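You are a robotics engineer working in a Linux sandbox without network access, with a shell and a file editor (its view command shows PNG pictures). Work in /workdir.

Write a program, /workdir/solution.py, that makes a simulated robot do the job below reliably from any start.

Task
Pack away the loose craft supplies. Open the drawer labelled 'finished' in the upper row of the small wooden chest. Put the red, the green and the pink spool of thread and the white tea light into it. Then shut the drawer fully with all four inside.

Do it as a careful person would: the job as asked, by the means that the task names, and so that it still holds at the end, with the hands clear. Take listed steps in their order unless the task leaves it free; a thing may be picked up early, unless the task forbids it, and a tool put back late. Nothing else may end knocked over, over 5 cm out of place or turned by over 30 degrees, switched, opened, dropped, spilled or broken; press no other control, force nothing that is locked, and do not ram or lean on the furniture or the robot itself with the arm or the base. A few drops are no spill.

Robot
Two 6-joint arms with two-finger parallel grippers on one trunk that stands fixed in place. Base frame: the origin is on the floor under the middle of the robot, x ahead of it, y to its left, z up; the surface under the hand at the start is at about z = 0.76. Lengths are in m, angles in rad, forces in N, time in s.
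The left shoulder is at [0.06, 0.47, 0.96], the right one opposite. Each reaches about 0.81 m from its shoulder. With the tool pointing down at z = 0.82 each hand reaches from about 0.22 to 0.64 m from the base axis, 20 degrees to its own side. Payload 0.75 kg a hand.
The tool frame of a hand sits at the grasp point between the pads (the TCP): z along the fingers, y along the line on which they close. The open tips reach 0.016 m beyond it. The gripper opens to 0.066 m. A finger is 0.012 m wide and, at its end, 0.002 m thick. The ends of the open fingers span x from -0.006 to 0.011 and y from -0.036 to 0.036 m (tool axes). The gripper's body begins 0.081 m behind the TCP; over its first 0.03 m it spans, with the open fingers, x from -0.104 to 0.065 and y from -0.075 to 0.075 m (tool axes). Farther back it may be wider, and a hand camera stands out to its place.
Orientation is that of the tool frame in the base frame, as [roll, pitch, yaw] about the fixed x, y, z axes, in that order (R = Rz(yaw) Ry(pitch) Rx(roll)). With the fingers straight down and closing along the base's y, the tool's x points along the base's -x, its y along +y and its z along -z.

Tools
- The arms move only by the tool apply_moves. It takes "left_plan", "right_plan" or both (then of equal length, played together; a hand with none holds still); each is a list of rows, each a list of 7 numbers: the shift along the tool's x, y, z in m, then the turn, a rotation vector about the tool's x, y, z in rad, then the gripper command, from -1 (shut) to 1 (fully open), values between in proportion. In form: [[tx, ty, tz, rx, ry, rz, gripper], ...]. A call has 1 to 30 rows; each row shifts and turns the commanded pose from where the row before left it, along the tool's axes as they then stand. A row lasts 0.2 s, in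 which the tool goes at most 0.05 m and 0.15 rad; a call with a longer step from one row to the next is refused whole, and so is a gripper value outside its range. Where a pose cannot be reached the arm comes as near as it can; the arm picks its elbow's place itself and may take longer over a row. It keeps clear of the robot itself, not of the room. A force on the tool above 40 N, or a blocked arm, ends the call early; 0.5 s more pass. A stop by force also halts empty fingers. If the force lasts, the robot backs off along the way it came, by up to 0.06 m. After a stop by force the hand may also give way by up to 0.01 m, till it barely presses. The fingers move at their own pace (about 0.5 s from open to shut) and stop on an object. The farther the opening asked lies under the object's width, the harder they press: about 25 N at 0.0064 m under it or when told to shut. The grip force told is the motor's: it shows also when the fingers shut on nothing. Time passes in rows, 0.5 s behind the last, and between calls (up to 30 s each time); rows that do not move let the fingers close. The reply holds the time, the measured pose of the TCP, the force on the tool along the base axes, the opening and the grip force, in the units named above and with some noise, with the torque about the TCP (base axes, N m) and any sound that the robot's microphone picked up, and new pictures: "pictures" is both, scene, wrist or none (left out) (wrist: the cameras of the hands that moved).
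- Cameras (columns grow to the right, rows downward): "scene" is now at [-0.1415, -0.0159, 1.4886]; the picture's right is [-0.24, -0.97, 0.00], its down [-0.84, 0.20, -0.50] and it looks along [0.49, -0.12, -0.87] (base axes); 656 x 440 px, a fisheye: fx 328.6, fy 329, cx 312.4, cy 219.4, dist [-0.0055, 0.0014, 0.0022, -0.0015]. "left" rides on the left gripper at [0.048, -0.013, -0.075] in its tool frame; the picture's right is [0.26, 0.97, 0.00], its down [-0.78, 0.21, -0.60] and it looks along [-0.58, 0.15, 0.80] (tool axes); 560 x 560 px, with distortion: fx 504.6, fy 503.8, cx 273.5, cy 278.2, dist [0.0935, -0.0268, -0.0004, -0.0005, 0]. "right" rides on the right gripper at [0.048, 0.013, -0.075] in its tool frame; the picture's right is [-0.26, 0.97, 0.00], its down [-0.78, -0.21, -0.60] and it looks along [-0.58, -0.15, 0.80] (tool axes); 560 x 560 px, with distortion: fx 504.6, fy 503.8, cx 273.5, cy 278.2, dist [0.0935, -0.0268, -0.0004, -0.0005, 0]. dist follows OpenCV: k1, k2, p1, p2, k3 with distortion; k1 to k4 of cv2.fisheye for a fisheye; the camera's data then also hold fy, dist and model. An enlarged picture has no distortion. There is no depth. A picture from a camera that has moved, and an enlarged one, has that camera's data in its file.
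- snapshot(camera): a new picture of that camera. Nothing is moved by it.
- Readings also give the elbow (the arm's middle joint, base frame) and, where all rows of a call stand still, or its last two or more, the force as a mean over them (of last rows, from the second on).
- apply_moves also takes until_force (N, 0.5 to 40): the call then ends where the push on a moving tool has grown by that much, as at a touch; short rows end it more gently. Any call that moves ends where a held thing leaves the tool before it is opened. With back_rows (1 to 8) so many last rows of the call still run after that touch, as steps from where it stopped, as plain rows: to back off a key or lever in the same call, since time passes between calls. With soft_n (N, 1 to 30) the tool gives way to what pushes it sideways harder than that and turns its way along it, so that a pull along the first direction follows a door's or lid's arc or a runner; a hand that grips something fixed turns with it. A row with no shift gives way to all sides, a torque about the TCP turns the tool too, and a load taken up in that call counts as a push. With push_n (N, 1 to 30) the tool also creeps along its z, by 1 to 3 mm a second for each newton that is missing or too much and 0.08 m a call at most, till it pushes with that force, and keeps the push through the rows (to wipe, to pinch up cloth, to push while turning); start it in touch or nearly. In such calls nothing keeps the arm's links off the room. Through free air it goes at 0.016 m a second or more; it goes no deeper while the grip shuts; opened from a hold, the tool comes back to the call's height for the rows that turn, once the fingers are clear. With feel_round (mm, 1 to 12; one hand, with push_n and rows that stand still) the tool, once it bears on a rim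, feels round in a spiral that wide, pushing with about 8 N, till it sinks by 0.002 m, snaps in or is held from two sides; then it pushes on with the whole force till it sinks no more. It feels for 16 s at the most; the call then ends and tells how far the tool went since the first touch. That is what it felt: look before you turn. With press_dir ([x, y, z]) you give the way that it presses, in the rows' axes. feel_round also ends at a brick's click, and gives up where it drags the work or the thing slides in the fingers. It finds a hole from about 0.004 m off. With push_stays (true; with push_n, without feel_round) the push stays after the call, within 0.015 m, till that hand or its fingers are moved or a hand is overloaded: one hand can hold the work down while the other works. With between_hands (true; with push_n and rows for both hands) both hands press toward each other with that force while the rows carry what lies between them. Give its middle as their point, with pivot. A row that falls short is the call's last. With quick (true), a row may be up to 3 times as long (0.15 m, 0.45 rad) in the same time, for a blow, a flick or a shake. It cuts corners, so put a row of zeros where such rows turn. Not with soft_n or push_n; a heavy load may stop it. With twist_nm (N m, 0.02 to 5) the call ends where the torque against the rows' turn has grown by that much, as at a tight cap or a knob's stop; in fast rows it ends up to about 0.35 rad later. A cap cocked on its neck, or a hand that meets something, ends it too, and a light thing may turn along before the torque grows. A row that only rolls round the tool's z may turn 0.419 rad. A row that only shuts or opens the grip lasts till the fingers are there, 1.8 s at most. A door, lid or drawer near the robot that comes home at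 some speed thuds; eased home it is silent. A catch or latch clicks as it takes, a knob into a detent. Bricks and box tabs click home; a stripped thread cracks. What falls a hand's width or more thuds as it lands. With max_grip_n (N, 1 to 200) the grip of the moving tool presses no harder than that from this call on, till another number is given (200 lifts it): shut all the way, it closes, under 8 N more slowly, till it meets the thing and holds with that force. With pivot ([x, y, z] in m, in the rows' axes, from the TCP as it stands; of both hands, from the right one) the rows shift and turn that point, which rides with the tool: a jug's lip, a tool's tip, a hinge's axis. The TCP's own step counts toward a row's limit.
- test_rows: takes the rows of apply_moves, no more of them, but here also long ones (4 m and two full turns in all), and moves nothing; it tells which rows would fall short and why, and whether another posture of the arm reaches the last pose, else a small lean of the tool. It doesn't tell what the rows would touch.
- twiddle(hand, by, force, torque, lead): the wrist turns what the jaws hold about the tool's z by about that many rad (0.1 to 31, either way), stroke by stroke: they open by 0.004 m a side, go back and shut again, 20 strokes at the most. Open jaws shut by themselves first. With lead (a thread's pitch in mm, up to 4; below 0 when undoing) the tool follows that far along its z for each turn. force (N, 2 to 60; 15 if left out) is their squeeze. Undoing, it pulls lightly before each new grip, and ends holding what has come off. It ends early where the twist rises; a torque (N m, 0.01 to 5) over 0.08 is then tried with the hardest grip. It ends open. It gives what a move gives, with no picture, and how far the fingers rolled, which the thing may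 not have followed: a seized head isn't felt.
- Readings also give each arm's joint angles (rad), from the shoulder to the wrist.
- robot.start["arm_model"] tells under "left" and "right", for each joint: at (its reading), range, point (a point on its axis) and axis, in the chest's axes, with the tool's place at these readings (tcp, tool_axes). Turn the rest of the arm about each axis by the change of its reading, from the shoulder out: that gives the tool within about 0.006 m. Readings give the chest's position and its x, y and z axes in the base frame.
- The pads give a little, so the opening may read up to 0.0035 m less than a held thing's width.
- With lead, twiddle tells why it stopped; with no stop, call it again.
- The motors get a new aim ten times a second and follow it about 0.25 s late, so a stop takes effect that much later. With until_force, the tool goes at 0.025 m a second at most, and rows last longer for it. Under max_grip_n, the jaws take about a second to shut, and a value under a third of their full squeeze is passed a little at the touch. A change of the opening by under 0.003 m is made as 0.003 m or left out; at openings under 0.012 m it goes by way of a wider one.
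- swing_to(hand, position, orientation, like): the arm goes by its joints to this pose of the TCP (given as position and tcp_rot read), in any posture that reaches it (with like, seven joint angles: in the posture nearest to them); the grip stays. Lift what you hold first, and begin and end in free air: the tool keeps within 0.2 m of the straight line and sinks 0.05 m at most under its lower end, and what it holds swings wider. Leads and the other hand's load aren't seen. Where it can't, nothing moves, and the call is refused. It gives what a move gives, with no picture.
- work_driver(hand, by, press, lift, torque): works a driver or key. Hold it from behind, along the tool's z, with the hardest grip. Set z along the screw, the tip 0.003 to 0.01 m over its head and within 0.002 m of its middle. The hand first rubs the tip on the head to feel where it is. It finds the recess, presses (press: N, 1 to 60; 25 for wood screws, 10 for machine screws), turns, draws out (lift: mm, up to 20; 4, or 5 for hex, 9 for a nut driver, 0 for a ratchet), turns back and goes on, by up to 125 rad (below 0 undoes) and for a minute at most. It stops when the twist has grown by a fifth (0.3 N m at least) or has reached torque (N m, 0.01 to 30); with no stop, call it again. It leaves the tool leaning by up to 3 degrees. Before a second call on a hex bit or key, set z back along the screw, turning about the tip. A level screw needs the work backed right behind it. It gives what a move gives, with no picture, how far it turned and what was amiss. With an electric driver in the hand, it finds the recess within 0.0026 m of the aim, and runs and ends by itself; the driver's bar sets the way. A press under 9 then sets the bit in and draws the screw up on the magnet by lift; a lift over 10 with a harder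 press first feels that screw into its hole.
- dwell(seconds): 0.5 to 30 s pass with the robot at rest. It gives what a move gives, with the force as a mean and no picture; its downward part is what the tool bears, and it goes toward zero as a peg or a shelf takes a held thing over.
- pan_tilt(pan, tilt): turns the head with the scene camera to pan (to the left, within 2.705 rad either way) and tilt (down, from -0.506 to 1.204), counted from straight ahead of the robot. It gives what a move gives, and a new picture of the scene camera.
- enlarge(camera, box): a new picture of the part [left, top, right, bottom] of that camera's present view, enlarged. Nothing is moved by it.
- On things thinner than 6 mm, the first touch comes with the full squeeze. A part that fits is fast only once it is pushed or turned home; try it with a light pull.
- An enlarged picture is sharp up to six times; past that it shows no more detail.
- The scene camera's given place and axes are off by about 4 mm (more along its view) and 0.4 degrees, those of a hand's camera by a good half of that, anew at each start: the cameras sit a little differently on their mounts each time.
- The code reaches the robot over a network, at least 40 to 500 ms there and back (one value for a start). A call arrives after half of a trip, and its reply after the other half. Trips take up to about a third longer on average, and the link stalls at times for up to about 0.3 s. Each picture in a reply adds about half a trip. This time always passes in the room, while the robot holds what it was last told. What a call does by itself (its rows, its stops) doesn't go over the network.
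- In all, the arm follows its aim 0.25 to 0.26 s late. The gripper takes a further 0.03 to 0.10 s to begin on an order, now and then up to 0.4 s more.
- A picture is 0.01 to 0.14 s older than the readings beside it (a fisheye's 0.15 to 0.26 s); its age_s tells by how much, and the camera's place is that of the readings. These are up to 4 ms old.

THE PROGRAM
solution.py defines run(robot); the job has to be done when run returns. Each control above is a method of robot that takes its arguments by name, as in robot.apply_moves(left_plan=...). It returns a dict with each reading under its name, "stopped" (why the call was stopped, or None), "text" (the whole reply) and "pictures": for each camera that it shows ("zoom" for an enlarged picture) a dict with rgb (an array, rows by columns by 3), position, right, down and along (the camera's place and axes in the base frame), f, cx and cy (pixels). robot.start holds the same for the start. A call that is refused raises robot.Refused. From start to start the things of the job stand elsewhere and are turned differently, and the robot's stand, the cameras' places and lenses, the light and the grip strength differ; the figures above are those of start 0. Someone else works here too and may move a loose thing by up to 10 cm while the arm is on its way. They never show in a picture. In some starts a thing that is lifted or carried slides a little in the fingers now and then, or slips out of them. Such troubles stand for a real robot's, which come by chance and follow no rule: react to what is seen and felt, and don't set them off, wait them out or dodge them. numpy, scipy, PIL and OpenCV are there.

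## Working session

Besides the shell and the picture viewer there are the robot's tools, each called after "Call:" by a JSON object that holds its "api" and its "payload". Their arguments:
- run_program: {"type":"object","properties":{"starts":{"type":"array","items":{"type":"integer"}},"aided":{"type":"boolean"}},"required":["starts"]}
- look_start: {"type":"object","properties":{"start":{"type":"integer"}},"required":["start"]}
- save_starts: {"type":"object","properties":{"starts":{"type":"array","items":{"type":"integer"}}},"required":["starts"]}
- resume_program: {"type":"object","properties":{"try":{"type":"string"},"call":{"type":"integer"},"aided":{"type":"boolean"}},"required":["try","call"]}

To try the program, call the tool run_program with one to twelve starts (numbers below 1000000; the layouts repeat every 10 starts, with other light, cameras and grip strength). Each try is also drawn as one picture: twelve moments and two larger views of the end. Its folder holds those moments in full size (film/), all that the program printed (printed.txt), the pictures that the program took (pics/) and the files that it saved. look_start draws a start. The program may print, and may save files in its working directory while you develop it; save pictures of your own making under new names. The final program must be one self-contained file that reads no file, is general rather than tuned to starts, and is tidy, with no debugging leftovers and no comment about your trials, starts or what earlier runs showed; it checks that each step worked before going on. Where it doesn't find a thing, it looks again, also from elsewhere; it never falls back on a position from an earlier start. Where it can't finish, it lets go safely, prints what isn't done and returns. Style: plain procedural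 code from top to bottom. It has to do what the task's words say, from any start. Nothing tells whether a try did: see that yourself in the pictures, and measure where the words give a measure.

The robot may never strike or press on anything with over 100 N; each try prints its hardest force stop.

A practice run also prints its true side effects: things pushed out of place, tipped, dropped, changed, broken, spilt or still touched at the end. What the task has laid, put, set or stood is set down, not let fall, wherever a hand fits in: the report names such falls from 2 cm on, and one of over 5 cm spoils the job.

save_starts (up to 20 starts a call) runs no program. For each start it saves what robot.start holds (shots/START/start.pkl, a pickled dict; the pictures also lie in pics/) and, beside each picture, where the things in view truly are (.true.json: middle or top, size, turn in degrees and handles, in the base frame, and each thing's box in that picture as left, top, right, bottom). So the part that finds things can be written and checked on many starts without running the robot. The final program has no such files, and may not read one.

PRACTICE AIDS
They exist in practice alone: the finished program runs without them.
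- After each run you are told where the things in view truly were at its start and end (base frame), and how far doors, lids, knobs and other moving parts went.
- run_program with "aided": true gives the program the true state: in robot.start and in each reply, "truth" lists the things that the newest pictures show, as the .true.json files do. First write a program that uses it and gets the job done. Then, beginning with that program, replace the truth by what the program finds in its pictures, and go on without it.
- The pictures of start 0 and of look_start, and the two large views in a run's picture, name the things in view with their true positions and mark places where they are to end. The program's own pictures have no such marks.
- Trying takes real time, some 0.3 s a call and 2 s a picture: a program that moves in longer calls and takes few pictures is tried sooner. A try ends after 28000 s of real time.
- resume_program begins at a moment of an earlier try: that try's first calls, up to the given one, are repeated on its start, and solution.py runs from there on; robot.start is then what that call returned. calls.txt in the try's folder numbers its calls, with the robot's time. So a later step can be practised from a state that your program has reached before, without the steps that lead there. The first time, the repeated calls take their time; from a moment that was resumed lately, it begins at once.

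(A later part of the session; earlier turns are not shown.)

Call:
{"api": "run_program", "payload": {"starts": [300,302,304,305,306,307,314,315], "aided": true}}

```text
start 300: the program ran to its end; ended at 425 s after 219 calls; force stops 0; side effects: none; picture: runs/015_start300/film.png
truly, at the start (base frame, m): finished drawer middle [0.612, 0.006, 0.891], slid to 0.0005 (shut 0.0, open 0.12); thread spool middle [0.309, -0.06, 0.781], turned -96.0 degrees; thread spool middle [0.354, -0.112, 0.781], turned -109.0 degrees; thread spool middle [0.374, 0.179, 0.781], turned 6.0 degrees; tea light middle [0.457, 0.264, 0.772], turned -61.0 degrees
truly, at the end (base frame, m): finished drawer middle [0.492, 0.007, 0.891], slid to 0.12 (shut 0.0, open 0.12); thread spool middle [0.561, 0.001, 0.893], turned -17.0 degrees; thread spool middle [0.386, -0.077, 0.774], turned -55.0 degrees; thread spool middle [0.374, 0.179, 0.781], turned 6.0 degrees; tea light middle [0.457, 0.264, 0.772], turned -61.0 degrees; rings drawer middle [0.61, 0.263, 0.891], slid to 0.0014 (shut 0.0, open 0.12)
truly, parts that move: finished drawer slides from 0 (shut) to 120 (open) mm: 0.5 at the start, -0 to 120 on the way, 120 at the end; rings drawer slides from 0 (shut) to 120 (open) mm: 1.4 at the start, 1.4 to 1.4 on the way, 1.4 at the end; circles drawer slides from 0 (shut) to 120 (open) mm: 1 at the start, 1 to 1 on the way, 1 at the end; domes drawer slides from 0 (shut) to 120 (open) mm: 0 at the start, 0 to 0 on the way, 0 at the end; caps drawer slides from 0 (shut) to 120 (open) mm: 0.2 at the start, 0.1 to 0.2 on the way, 0.1 at the end; magnets drawer slides from 0 (shut) to 120 (open) mm: 0.1 at the start, 0.1 to 0.2 on the way, 0.2 at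 the end
The green spool slipped out of the fingers.
Stopped: no hand can get at the green spool.
Not in the drawer: green spool, pink spool, white tea light
The drawer is not shut.

start 302: the program ran to its end; ended at 689 s after 366 calls; force stops 0; side effects: thread spool was dropped, not set down; thread spool was let fall 12 cm into its place; picture: runs/015_start302/film.png
truly, at the start (base frame, m): finished drawer middle [0.612, 0.056, 0.891], slid to 0.0005 (shut 0.0, open 0.12); thread spool middle [0.41, -0.063, 0.781], turned 70.0 degrees; thread spool middle [0.4, -0.123, 0.781], turned 76.0 degrees; thread spool middle [0.429, 0.23, 0.781], turned -131.0 degrees; tea light middle [0.389, 0.084, 0.772], turned -12.0 degrees; rings drawer middle [0.61, 0.312, 0.891], slid to 0.0014 (shut 0.0, open 0.12)
truly, at the end (base frame, m): finished drawer middle [0.492, 0.056, 0.891], slid to 0.1198 (shut 0.0, open 0.12); thread spool middle [0.56, 0.053, 0.893], turned 92.0 degrees; thread spool middle [0.524, 0.066, 0.893], turned -99.0 degrees; thread spool middle [0.409, 0.223, 0.774], turned -145.0 degrees; tea light middle [0.389, 0.084, 0.772], turned -12.0 degrees; rings drawer middle [0.61, 0.312, 0.891], slid to 0.0014 (shut 0.0, open 0.12)
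truly, parts that move: finished drawer slides from 0 (shut) to 120 (open) mm: 0.5 at the start, 0.4 to 120 on the way, 119.8 at the end; rings drawer slides from 0 (shut) to 120 (open) mm: 1.4 at the start, 1.4 to 1.4 on the way, 1.4 at the end; circles drawer slides from 0 (shut) to 120 (open) mm: 1 at the start, 1 to 1 on the way, 1 at the end; domes drawer slides from 0 (shut) to 120 (open) mm: 0 at the start, 0 to 0 on the way, 0 at the end; magnets drawer slides from 0 (shut) to 120 (open) mm: 0.1 at the start, 0.1 to 0.1 on the way, 0.1 at the end; caps drawer slides from 0 (shut) to 120 (open) mm: 0.2 at the start, 0.2 to 0.2 on the way, 0.2 at the end
The green spool slipped out of the fingers.
The pink spool slipped out of the fingers.
Stopped: the pink spool could not be put into the drawer.
Not in the drawer: pink spool, white tea light
The drawer is not shut.

start 304: the program ran to its end; ended at 287 s after 139 calls; force stops 0; side effects: thread spool was dropped, not set down; thread spool was let fall 17 cm into its place; picture: runs/015_start304/film.png
truly, at the start (base frame, m): finished drawer middle [0.612, 0.056, 0.891], slid to 0.0005 (shut 0.0, open 0.12); thread spool middle [0.415, 0.012, 0.781], turned 109.0 degrees; thread spool middle [0.337, -0.133, 0.781], turned -171.0 degrees; thread spool middle [0.391, 0.265, 0.781], turned -79.0 degrees; tea light middle [0.337, 0.243, 0.772], turned 170.0 degrees
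truly, at the end (base frame, m): finished drawer middle [0.491, 0.057, 0.891], slid to 0.12 (shut 0.0, open 0.12); thread spool middle [0.556, 0.051, 0.893], turned 107.0 degrees; thread spool middle [0.631, -0.058, 0.775], turned 131.0 degrees; thread spool middle [0.391, 0.265, 0.781], turned -79.0 degrees; tea light middle [0.337, 0.243, 0.772], turned 170.0 degrees; rings drawer middle [0.61, 0.313, 0.891], slid to 0.0014 (shut 0.0, open 0.12)
truly, parts that move: finished drawer slides from 0 (shut) to 120 (open) mm: 0.5 at the start, -0 to 120 on the way, 120 at the end; rings drawer slides from 0 (shut) to 120 (open) mm: 1.4 at the start, 1.3 to 1.4 on the way, 1.4 at the end; circles drawer slides from 0 (shut) to 120 (open) mm: 1 at the start, 1 to 1 on the way, 1 at the end; domes drawer slides from 0 (shut) to 120 (open) mm: 0 at the start, 0 to 0 on the way, 0 at the end; magnets drawer slides from 0 (shut) to 120 (open) mm: 0.1 at the start, 0.1 to 0.2 on the way, 0.2 at the end; caps drawer slides from 0 (shut) to 120 (open) mm: 0.2 at the start, 0.1 to 0.2 on the way, 0.2 at the end
The green spool slipped out of the fingers.
Stopped: no hand can get at the green spool.
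Not in the drawer: green spool, pink spool, white tea light
The drawer is not shut.

start 305: the program ran to its end; ended at 364 s after 228 calls; force stops 0; side effects: none; picture: runs/015_start305/film.png
truly, at the start (base frame, m): finished drawer middle [0.612, 0.056, 0.891], slid to 0.0005 (shut 0.0, open 0.12); thread spool middle [0.4, -0.056, 0.781], turned -47.0 degrees; thread spool middle [0.322, -0.132, 0.781], turned 141.0 degrees; thread spool middle [0.302, 0.185, 0.781], turned -115.0 degrees; tea light middle [0.379, 0.174, 0.772], turned -87.0 degrees; circles drawer middle [0.611, 0.184, 0.891], slid to 0.001 (shut 0.0, open 0.12)
truly, at the end (base frame, m): finished drawer middle [0.612, 0.056, 0.891], slid to -0.0 (shut 0.0, open 0.12); rings drawer middle [0.61, 0.312, 0.891], slid to 0.0014 (shut 0.0, open 0.12)
truly, parts that move: finished drawer slides from 0 (shut) to 120 (open) mm: 0.5 at the start, -0 to 120 on the way, -0 at the end; circles drawer slides from 0 (shut) to 120 (open) mm: 1 at the start, 1 to 1 on the way, 1 at the end; rings drawer slides from 0 (shut) to 120 (open) mm: 1.4 at the start, 1.4 to 1.4 on the way, 1.4 at the end; domes drawer slides from 0 (shut) to 120 (open) mm: 0 at the start, 0 to 0 on the way, 0 at the end; caps drawer slides from 0 (shut) to 120 (open) mm: 0.2 at the start, 0.2 to 0.2 on the way, 0.2 at the end; magnets drawer slides from 0 (shut) to 120 (open) mm: 0.1 at the start, 0.1 to 0.1 on the way, 0.1 at the end
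Done: the three spools and the tea light are in the drawer, and it is shut.

start 306: the program ran to its end; ended at 232 s after 120 calls; force stops 0; side effects: thread spool was dropped, not set down; thread spool was let fall 5 cm into its place; picture: runs/015_start306/film.png
truly, at the start (base frame, m): finished drawer middle [0.612, 0.106, 0.891], slid to 0.0005 (shut 0.0, open 0.12); thread spool middle [0.387, -0.121, 0.781], turned -133.0 degrees; thread spool middle [0.358, 0.094, 0.781], turned 15.0 degrees; thread spool middle [0.449, 0.416, 0.781], turned 76.0 degrees; tea light middle [0.496, 0.262, 0.772], turned -65.0 degrees; circles drawer middle [0.611, 0.234, 0.891], slid to 0.001 (shut 0.0, open 0.12)
truly, at the end (base frame, m): finished drawer middle [0.492, 0.106, 0.891], slid to 0.1198 (shut 0.0, open 0.12); thread spool middle [0.56, 0.101, 0.893], turned -91.0 degrees; thread spool middle [0.449, 0.416, 0.781], turned 76.0 degrees; tea light middle [0.496, 0.262, 0.772], turned -65.0 degrees; powder tray middle [0.575, -0.112, 0.783], turned -90.0 degrees; rings drawer middle [0.61, 0.362, 0.891], slid to 0.0014 (shut 0.0, open 0.12); picture bottle cap middle [0.653, -0.392, 0.764], turned -50.0 degrees; circles drawer middle [0.611, 0.234, 0.891], slid to 0.001 (shut 0.0, open 0.12); small tissue middle [0.665, -0.439, 0.763], its own corners [[0.629, -0.429, 0.762], [0.646, -0.471, 0.762], [0.701, -0.449, 0.762], [0.685, -0.407, 0.762]], 100% lying open
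truly, parts that move: finished drawer slides from 0 (shut) to 120 (open) mm: 0.5 at the start, -0 to 120 on the way, 119.8 at the end; circles drawer slides from 0 (shut) to 120 (open) mm: 1 at the start, 1 to 1 on the way, 1 at the end; rings drawer slides from 0 (shut) to 120 (open) mm: 1.4 at the start, 1.4 to 1.4 on the way, 1.4 at the end; domes drawer slides from 0 (shut) to 120 (open) mm: 0 at the start, 0 to 0 on the way, 0 at the end; caps drawer slides from 0 (shut) to 120 (open) mm: 0.2 at the start, 0.2 to 0.2 on the way, 0.2 at the end; magnets drawer slides from 0 (shut) to 120 (open) mm: 0.1 at the start, 0.1 to 0.1 on the way, 0.1 at the end
The green spool slipped out of the fingers.
Stopped: the green spool was not found.
Not in the drawer: green spool, pink spool, white tea light
The drawer is not shut.

start 307: the program ran to its end; ended at 481 s after 276 calls; force stops 0; side effects: none; picture: runs/015_start307/film.png
truly, at the start (base frame, m): finished drawer middle [0.612, 0.056, 0.891], slid to 0.0005 (shut 0.0, open 0.12); thread spool middle [0.368, -0.184, 0.781], turned -145.0 degrees; thread spool middle [0.366, -0.005, 0.781], turned 149.0 degrees; thread spool middle [0.415, 0.344, 0.781], turned -60.0 degrees; tea light middle [0.457, 0.1, 0.772], turned -164.0 degrees; circles drawer middle [0.611, 0.184, 0.891], slid to 0.001 (shut 0.0, open 0.12)
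truly, at the end (base frame, m): finished drawer middle [0.612, 0.056, 0.891], slid to -0.0 (shut 0.0, open 0.12); thread spool middle [0.652, 0.06, 0.893], turned 174.0 degrees; rings drawer middle [0.61, 0.312, 0.891], slid to 0.0014 (shut 0.0, open 0.12)
truly, parts that move: finished drawer slides from 0 (shut) to 120 (open) mm: 0.5 at the start, -0 to 120 on the way, -0 at the end; circles drawer slides from 0 (shut) to 120 (open) mm: 1 at the start, 1 to 1 on the way, 1 at the end; rings drawer slides from 0 (shut) to 120 (open) mm: 1.4 at the start, 1.4 to 1.4 on the way, 1.4 at the end; domes drawer slides from 0 (shut) to 120 (open) mm: 0 at the start, 0 to 0 on the way, 0 at the end; caps drawer slides from 0 (shut) to 120 (open) mm: 0.2 at the start, 0.2 to 0.2 on the way, 0.2 at the end; magnets drawer slides from 0 (shut) to 120 (open) mm: 0.1 at the start, 0.1 to 0.1 on the way, 0.1 at the end
Done: the three spools and the tea light are in the drawer, and it is shut.

start 314: the program ran to its end; ended at 311 s after 147 calls; force stops 0; side effects: thread spool was dropped, not set down; thread spool was let fall 8 cm into its place; picture: runs/015_start314/film.png
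truly, at the start (base frame, m): finished drawer middle [0.612, 0.056, 0.891], slid to 0.0005 (shut 0.0, open 0.12); thread spool middle [0.415, 0.012, 0.781], turned 109.0 degrees; thread spool middle [0.337, -0.133, 0.781], turned -171.0 degrees; thread spool middle [0.391, 0.265, 0.781], turned -79.0 degrees; tea light middle [0.337, 0.243, 0.772], turned 170.0 degrees; circles drawer middle [0.611, 0.184, 0.891], slid to 0.001 (shut 0.0, open 0.12)
truly, at the end (base frame, m): finished drawer middle [0.492, 0.056, 0.891], slid to 0.12 (shut 0.0, open 0.12); thread spool middle [0.488, 0.003, 0.774], turned 94.0 degrees; thread spool middle [0.337, -0.133, 0.781], turned -171.0 degrees; thread spool middle [0.391, 0.265, 0.781], turned -79.0 degrees; tea light middle [0.337, 0.243, 0.772], turned 170.0 degrees; rings drawer middle [0.61, 0.312, 0.891], slid to 0.0014 (shut 0.0, open 0.12)
truly, parts that move: finished drawer slides from 0 (shut) to 120 (open) mm: 0.5 at the start, -0 to 120 on the way, 120 at the end; circles drawer slides from 0 (shut) to 120 (open) mm: 1 at the start, 1 to 1 on the way, 1 at the end; rings drawer slides from 0 (shut) to 120 (open) mm: 1.4 at the start, 1.4 to 1.4 on the way, 1.4 at the end; domes drawer slides from 0 (shut) to 120 (open) mm: 0 at the start, 0 to 0 on the way, 0 at the end; magnets drawer slides from 0 (shut) to 120 (open) mm: 0.1 at the start, 0.1 to 0.1 on the way, 0.1 at the end; caps drawer slides from 0 (shut) to 120 (open) mm: 0.2 at the start, 0.2 to 0.2 on the way, 0.2 at the end
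The red spool slipped out of the fingers.
Stopped: no hand can get at the red spool.
Not in the drawer: red spool, green spool, pink spool, white tea light
The drawer is not shut.

start 315: the program ran to its end; ended at 441 s after 253 calls; force stops 0; side effects: none; picture: runs/015_start315/film.png
truly, at the start (base frame, m): finished drawer middle [0.612, 0.056, 0.891], slid to 0.0005 (shut 0.0, open 0.12); thread spool middle [0.4, -0.056, 0.781], turned -47.0 degrees; thread spool middle [0.322, -0.132, 0.781], turned 141.0 degrees; thread spool middle [0.302, 0.185, 0.781], turned -115.0 degrees; tea light middle [0.379, 0.174, 0.772], turned -87.0 degrees
truly, at the end (base frame, m): finished drawer middle [0.612, 0.056, 0.891], slid to -0.0 (shut 0.0, open 0.12); thread spool middle [0.647, 0.064, 0.893], turned -128.0 degrees; thread spool middle [0.627, 0.021, 0.893], turned -122.0 degrees; rings drawer middle [0.61, 0.312, 0.891], slid to 0.0015 (shut 0.0, open 0.12)
truly, parts that move: finished drawer slides from 0 (shut) to 120 (open) mm: 0.5 at the start, -0 to 120 on the way, -0 at the end; rings drawer slides from 0 (shut) to 120 (open) mm: 1.4 at the start, 1.4 to 1.5 on the way, 1.5 at the end; circles drawer slides from 0 (shut) to 120 (open) mm: 1 at the start, 1 to 1 on the way, 1 at the end; domes drawer slides from 0 (shut) to 120 (open) mm: 0 at the start, 0 to 0 on the way, 0 at the end; caps drawer slides from 0 (shut) to 120 (open) mm: 0.2 at the start, 0.2 to 0.2 on the way, 0.2 at the end; magnets drawer slides from 0 (shut) to 120 (open) mm: 0.1 at the start, 0.1 to 0.1 on the way, 0.1 at the end
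The pink spool slipped out of the fingers.
The white tea light slipped out of the fingers.
Done: the three spools and the tea light are in the drawer, and it is shut.
```

```bash
cd /workdir; ls; ls src dev keep runs | head -120; wc -l src/*.py
```

```text
dev
keep
pics
runs
shots
solution.py
src
start0
view
dev:
base.py
build.py
clear.py
devlib.py
e1.py
e2.py
e3.py
e4.py
ev.sh
fin.py
fric.py
inject.py
load.py
mont.py
n.sh
old.py
opt.py
plot.py
tr.py
v0.py
wp.py

keep:
src_v3

runs:
002_start0
003_start0
004_start21
004_start26
004_start33
004_start47
004_start58
007_start21
007_start47
008_start21
008_start47
009_start1
010_start1
011_start1
012_start0
012_start2
012_start21
012_start26
012_start3
012_start4
012_start5
012_start6
012_start7
012_start8
012_start9
013_start36
013_start4
013_start42
013_start5
013_start53
013_start6
013_start69
013_start70
014_start143
014_start154
014_start165
014_start176
014_start187
014_start198
014_start209
014_start210
014_start221
014_start232
014_start81
014_start92
015_start300
015_start302
015_start304
015_start305
015_start306
015_start307
015_start314
015_start315

src:
1_head.py
2_vision.py
3_plan.py
4_steps.py
9_run.py
  309 src/1_head.py
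  429 src/2_vision.py
  247 src/3_plan.py
  403 src/4_steps.py
   44 src/9_run.py
 1432 total
```

```bash
cd /workdir; cat src/1_head.py
```

```text
"""Open the drawer labelled 'finished', put three spools and a tea light into it, and shut it.

The head camera finds the chest and the things. The hand cameras measure the arms' errors
against the chest's labels and knobs, aim each grasp and watch what is held. A pose is a
pair: the true position and the true orientation of a tool in the base frame.
"""
import itertools

import cv2
import numpy as np
from scipy.spatial.transform import Rotation

UP = np.array([0.0, 0.0, 1.0])
TABLE = 0.76
SIDE = {'left': 1, 'right': -1}

# The chest, in its own frame: the origin lies on the table under the middle of its front.
CELLS = np.array([[0.0, 0.128 * column, 0.096 * row] for row in (1, 0) for column in (-1, 0, 1)])
LABEL = np.array([-0.0080, 0.0, 0.0740])
LABEL_HALF = np.array([0.0, 0.0301, 0.00915])
KNOB = np.array([-0.0237, 0.0, 0.0389])
DRAWER_FLOOR = 0.015
DRAWER_TRAVEL = 0.12

# The word on the label as it is written, at 0.6 mm a character.
WORD = [
    '.....##..........................###..............###..',
    '....####........................####..............###..',
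    '...#####........................####.............####..',
    '...##.##.......................##.##.............####..',
    '...##.####..........##.........##.##.............####..',
    '..##.##.##..........##.........####.............#####..',
    '..####........................#####.............####...',
    '.######.........#.............####..............####...',
    '.########...##.###.##....##...#######..####...#####....',
    '.###...##..#######.##....##...#######.######.######....',
    '.##..#.##..######..##...###...######..##.######.###....',
    '.##.##.##..###.##..##..#####..###.##..####..##..##.....',
    '.##.##.##.####.##.###.###.##..###.##..###...##..##.....',
    '.##.##.######..#########..######..################.....',
    '.##.##.######..########.########...###.###########.....',
    '.##.##...................##............................',
    '.##.##.................................................',
    '.#####.................................................',
    '..###..................................................',
    '..###..................................................',
]

# The things: radius, height, and how far above their middle they are gripped.
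TEA_LIGHT = 'white tea light'
THINGS = {'red spool': (0.014, 0.043, 0.012), 'green spool': (0.014, 0.043, 0.012),
          'pink spool': (0.014, 0.043, 0.012), TEA_LIGHT: (0.019, 0.0155, 0.007)}

# Each thing's berth in the drawer, for the left hand: x, y, and the hand's yaw, tilt and lean.
BERTHS = {'red spool': (0.127, -0.005, 0.0, 0.78, 0.05), 'green spool': (0.097, 0.004, -0.1, 0.52, 0.0),
          'pink spool': (0.080, -0.034, -1.35, 0.48, -0.1), TEA_LIGHT: (0.052, 0.0, 0.0, 0.3, 0.05)}

# The hand: the point between the pads that takes a thing, and the wrist's longest reach.
PADS = np.array([0.002, 0.0, 0.008])
FULL_GAP = 0.066
REACH = 0.591

# All that is measured together lies in one vector with one covariance.
JOINT_ERRORS = {'left': slice(0, 6), 'right': slice(9, 15)}
ARM_SHIFT = {'left': slice(6, 9), 'right': slice(15, 18)}
HEAD_ERROR = slice(18, 24)
CHEST = slice(24, 28)
DRAWN_OUT = slice(28, 34)
LOOK_ERROR = slice(34, 40)
ARM_DOUBT = [0.012, 0.012, 0.012, 0.04, 0.035, 0.06, 0.005, 0.005, 0.005]
LOOK_DOUBT = [0.003] * 3 + [0.0005] * 3
DOUBT = np.array(ARM_DOUBT * 2 + [0.007] * 3 + [0.004, 0.004, 0.006] + [0.02, 0.02, 0.003, 0.03]
                 + [0.001] * 6 + LOOK_DOUBT)


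# Geometry

def unit(v):
    return v / np.maximum(np.linalg.norm(v, axis=-1, keepdims=True), 1e-12)


def turn(vector):
    return Rotation.from_rotvec(vector).as_matrix()


def turn_between(first, second):
    return Rotation.from_matrix(second @ first.T).as_rotvec()


def attitude(yaw, tilt, lean=0.0):
    """Fingers down, tilted outward along the heading yaw, the wrist leant to the left."""
    return Rotation.from_euler('ZYX', np.stack(np.broadcast_arrays(yaw, np.pi - tilt, lean), -1)).as_matrix()


def blend(start, goal, shares):
    """Poses on the straight way between two poses: an array of positions and one of orientations."""
    return start[0] + np.outer(shares, goal[0] - start[0]), turn(np.outer(shares, turn_between(start[1], goal[1]))) @ start[1]


def stacked(poses):
    return tuple(np.array(part) for part in zip(*poses))


def span(start, goal):
    """The length of a move, with a turn counted as the way that it takes the hand's body."""
    return max(np.linalg.norm(goal[0] - start[0]), 0.2 * np.linalg.norm(turn_between(start[1], goal[1])))


def chest_frame(state):
    return state[CHEST][:3], turn([0, 0, state[CHEST][3]])


def table_height(job):
    return job['state'][CHEST][2]


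def drawn_out(job):
    return job['state'][DRAWN_OUT][job['drawer']]


def at_cell(job, points):
    """Points given from the middle of the lower front edge of the drawer's cell."""
    origin, axes = chest_frame(job['state'])
    return origin + (CELLS[job['drawer']] + points) @ axes.T


def at_drawer(job, points):
    """Points that go with the drawer, given as they lie in the cell when it is shut."""
    return at_cell(job, points - np.array([drawn_out(job), 0, 0]))


def on_table(job, x, y):
    """A point of the table, given from the middle of the front of the drawer's cell."""
    return at_cell(job, [x, y, -CELLS[job['drawer']][2]])


def facing_chest(job, yaw, tilt, lean=0.0):
    return attitude(job['state'][CHEST][3] + yaw, tilt, lean)


def known_things(job):
    """The things on the table and those in the drawer, in the base frame."""
    axes = chest_frame(job['state'])[1]
    return job['things'] | {name: {'middle': at_drawer(job, thing['middle']), 'axis': axes @ thing['axis']}
                            for name, thing in job['stowed'].items()}


def thing_points(name, thing, margin=0.0):
    radius, height, _ = THINGS[name]
    spoke = np.linalg.svd(thing['axis'][None])[2][1] * (radius + margin)
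    ring = turn(np.outer(np.arange(16) * np.pi / 8, thing['axis'])) @ spoke
    return np.vstack([thing['middle'] + ring + share * (height / 2 + margin) * thing['axis'] for share in np.linspace(-1, 1, 5)])


# The arms

def describe_arm(start, hand):
    model = start['arm_model'][hand]
    joints = [i for i, axis in enumerate(model['axis']) if any(axis)]
    lift = np.array(start['chest position'])
    return {'joints': joints, 'zero': np.array(model['at'])[joints],
            'axes': unit(np.array(model['axis'])[joints]), 'points': np.array(model['point'])[joints] + lift,
            'tcp': np.array(model['tcp']) + lift, 'tool': Rotation.from_matrix(np.array(model['tool_axes']).T).as_matrix(),
            'slack': np.zeros(6), 'grip': 1.0, 'mount': np.zeros(3), 'measured': False, 'load': None}


def take_readings(job, reply):
    for hand in SIDE:
        arm = job[hand]
        arm['angles'] = np.array(reply[hand + '_joint angles'])[arm['joints']]
        arm['gap'] = reply[hand + '_opening']


def chain(arm, angles):
    """The tool's position and orientation at these joint angles, and its Jacobian."""
    axes, points = np.empty((6, 3)), np.empty((6, 3))
    rotation, shift = np.eye(3), np.zeros(3)
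    for i, step in enumerate(turn(arm['axes'] * (angles - arm['zero'])[:, None])):
        axes[i], points[i] = rotation @ arm['axes'][i], rotation @ arm['points'][i] + shift
        rotation = rotation @ step
        shift = points[i] - rotation @ arm['points'][i]
    position = rotation @ arm['tcp'] + shift
    return position, rotation @ arm['tool'], np.hstack([np.cross(axes, position - points), 0.2 * axes]).T


def true_pose(job, hand, angles=None, state=None):
    state = job['state'] if state is None else state
    angles = job[hand]['angles'] if angles is None else angles
    position, rotation, _ = chain(job[hand], angles + state[JOINT_ERRORS[hand]])
    return position + state[ARM_SHIFT[hand]], rotation


def joint_angles(job, hand, pose, guess):
    """The readings at which the tool truly has this pose, or None."""
    errors, angles = job['state'][JOINT_ERRORS[hand]], guess.copy()
    for _ in range(25):
        position, rotation, jacobian = chain(job[hand], angles + errors)
        miss = np.r_[pose[0] - job['state'][ARM_SHIFT[hand]] - position, 0.2 * turn_between(rotation, pose[1])]
        if np.abs(miss).max() < 5e-5:
            return angles
        step = np.linalg.solve(jacobian.T @ jacobian + 1e-6 * np.eye(6), jacobian.T @ miss)
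        angles += step / max(1.0, np.abs(step).max() / 0.4)
    return None


def wrist_offset(job, hand, poses):
    return poses[0] - 0.2 * poses[1][..., 2] - job[hand]['points'][1] - job['state'][ARM_SHIFT[hand]]


def stretch(job, hand, poses):
    """The distance from shoulder to wrist that the motors read at these poses."""
    length = np.linalg.norm(wrist_offset(job, hand, poses), axis=-1)
    bend = 2 * np.arccos(np.minimum(length / 0.606, 1.0)) - job['state'][JOINT_ERRORS[hand]][2]
    return np.maximum(length - 0.005, 0.606 * np.cos(bend / 2))


def in_reach(job, hand, poses, longest=REACH):
    """Whether the arm takes these poses with a bent elbow and a bent wrist."""
    wrist, along, length = wrist_offset(job, hand, poses), poses[1][..., 2], stretch(job, hand, poses)
    slope = (np.arcsin(unit(wrist)[..., 2]) - np.arccos(np.minimum(length / 0.606, 1.0)))[..., None]
    ahead = unit(wrist * [1, 1, 0])
    forearm, left = ahead * np.cos(slope) + UP * np.sin(slope), np.cross(UP, ahead)
    straight, sideways, flex = [np.sum(along * way, -1) for way in (forearm, left, np.cross(left, forearm))]
    return (length > 0.2) & (length < longest) & (flex > -0.3 * np.abs(sideways)) & (straight > -0.58) & (straight < 0.97)


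def aim(arm, angles, slack):
    """The command that holds the joints at these angles; slack is their place in the friction band."""
    position, rotation, _ = chain(arm, angles)
    lever = np.sum((position - 0.2 * rotation[:, 2] - arm['points'][1])[:2] ** 2)
    band = np.array([0.002, 0.009 + 0.042 * lever, 0.007, 0.003, 0.005, 0.003])
    sag = np.array([0.0, 0.008 - 0.077 * lever, 0.0, 0.0, 0.0, 0.0])
    return chain(arm, angles + sag + band * slack)[:2]


def send(job, hand, rows, **options):
    reply = job['robot'].apply_moves(**{hand + '_plan': [[float(x) for x in row] for row in rows]}, **options)
    take_readings(job, reply)
    return reply


def move(job, hand, goal, step=0.024):
    """Go straight to the pose, leading each joint by its friction. False if the move was cut short."""
    arm, start = job[hand], true_pose(job, hand)
    count = int(np.clip(np.ceil(1.3 * span(start, goal) / step), 1, 27))
    even = np.arange(1, count + 1) / count
    angles, slack = arm['angles'], arm['slack']
    command, rows = aim(arm, angles, slack), []
    before = angles, slack  #dev
    for pose in zip(*blend(start, goal, even - 0.1 * np.sin(2 * np.pi * even) / np.pi)):
        following = joint_angles(job, hand, pose, angles)
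        if following is None:
            note('no angles', pose[0])  #dev
            break
        angles, slack = following, np.clip(slack + (following - angles) / 0.0015, -1, 1)
        target = aim(arm, angles, slack)
        parts = int(np.ceil(span(command, target) / 0.028 + 1e-6))
        for part in zip(*blend(command, target, np.arange(1, parts + 1) / parts)):
            rows.append([*command[1].T @ (part[0] - command[0]), *command[1].T @ turn_between(command[1], part[1]), arm['grip']])
            command = part
    arm['slack'] = slack
    for first in range(0, len(rows), 30):
        reply = send(job, hand, rows[first:first + 30])
        if reply['stopped']:
            note('stopped', reply['stopped'], reply[hand + '_ft_force'])  #dev
            arm['slack'] = np.zeros(6)
            send(job, hand, [[0] * 6 + [arm['grip']]] * 3)
            return False
    note_move(job, hand, goal, reply if rows else None, before, (angles, slack))  #dev
    return following is not None


def miss(job, hand, goal):
    return span(true_pose(job, hand), goal)


def settle(job, hand, goal, within=0.0015, step=0.01):
    """Move to the pose and correct by the readings. False if the hand is held up or loses its load."""
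    loaded, last = holding(job, hand), np.zeros(3)
    for _ in range(4):
        move(job, hand, goal, step)
        position, rotation = true_pose(job, hand)
        short = goal[0] - position
        if loaded and not holding(job, hand) or min(np.linalg.norm(short), last @ unit(short)) > 0.0055:
            return False
        if np.linalg.norm(short * [1, 1, 0.7]) < within and np.linalg.norm(turn_between(rotation, goal[1])) < 0.025:
            break
        last = short
    return True


def holding(job, hand):
    """Whether the fingers still stand on the load; a lost load is forgotten."""
    arm = job[hand]
    if arm['load'] and arm['gap'] < 2 * THINGS[arm['load']['name']][0] - 0.012:
        print('The', arm['load']['name'], 'slipped out of the fingers.')
        arm['load'] = None
    return arm['load'] is not None


def set_gap(job, hand, gap):
    job[hand]['grip'] = float(np.clip(2 * gap / FULL_GAP - 1, -1, 1))
    send(job, hand, [[0] * 6 + [job[hand]['grip']]] * 2)


def squeeze(job, hand, force):
    job[hand]['grip'] = -1.0
    send(job, hand, [[0] * 6 + [-1.0]] * 3, max_grip_n=force)
    return job[hand]['gap']
```

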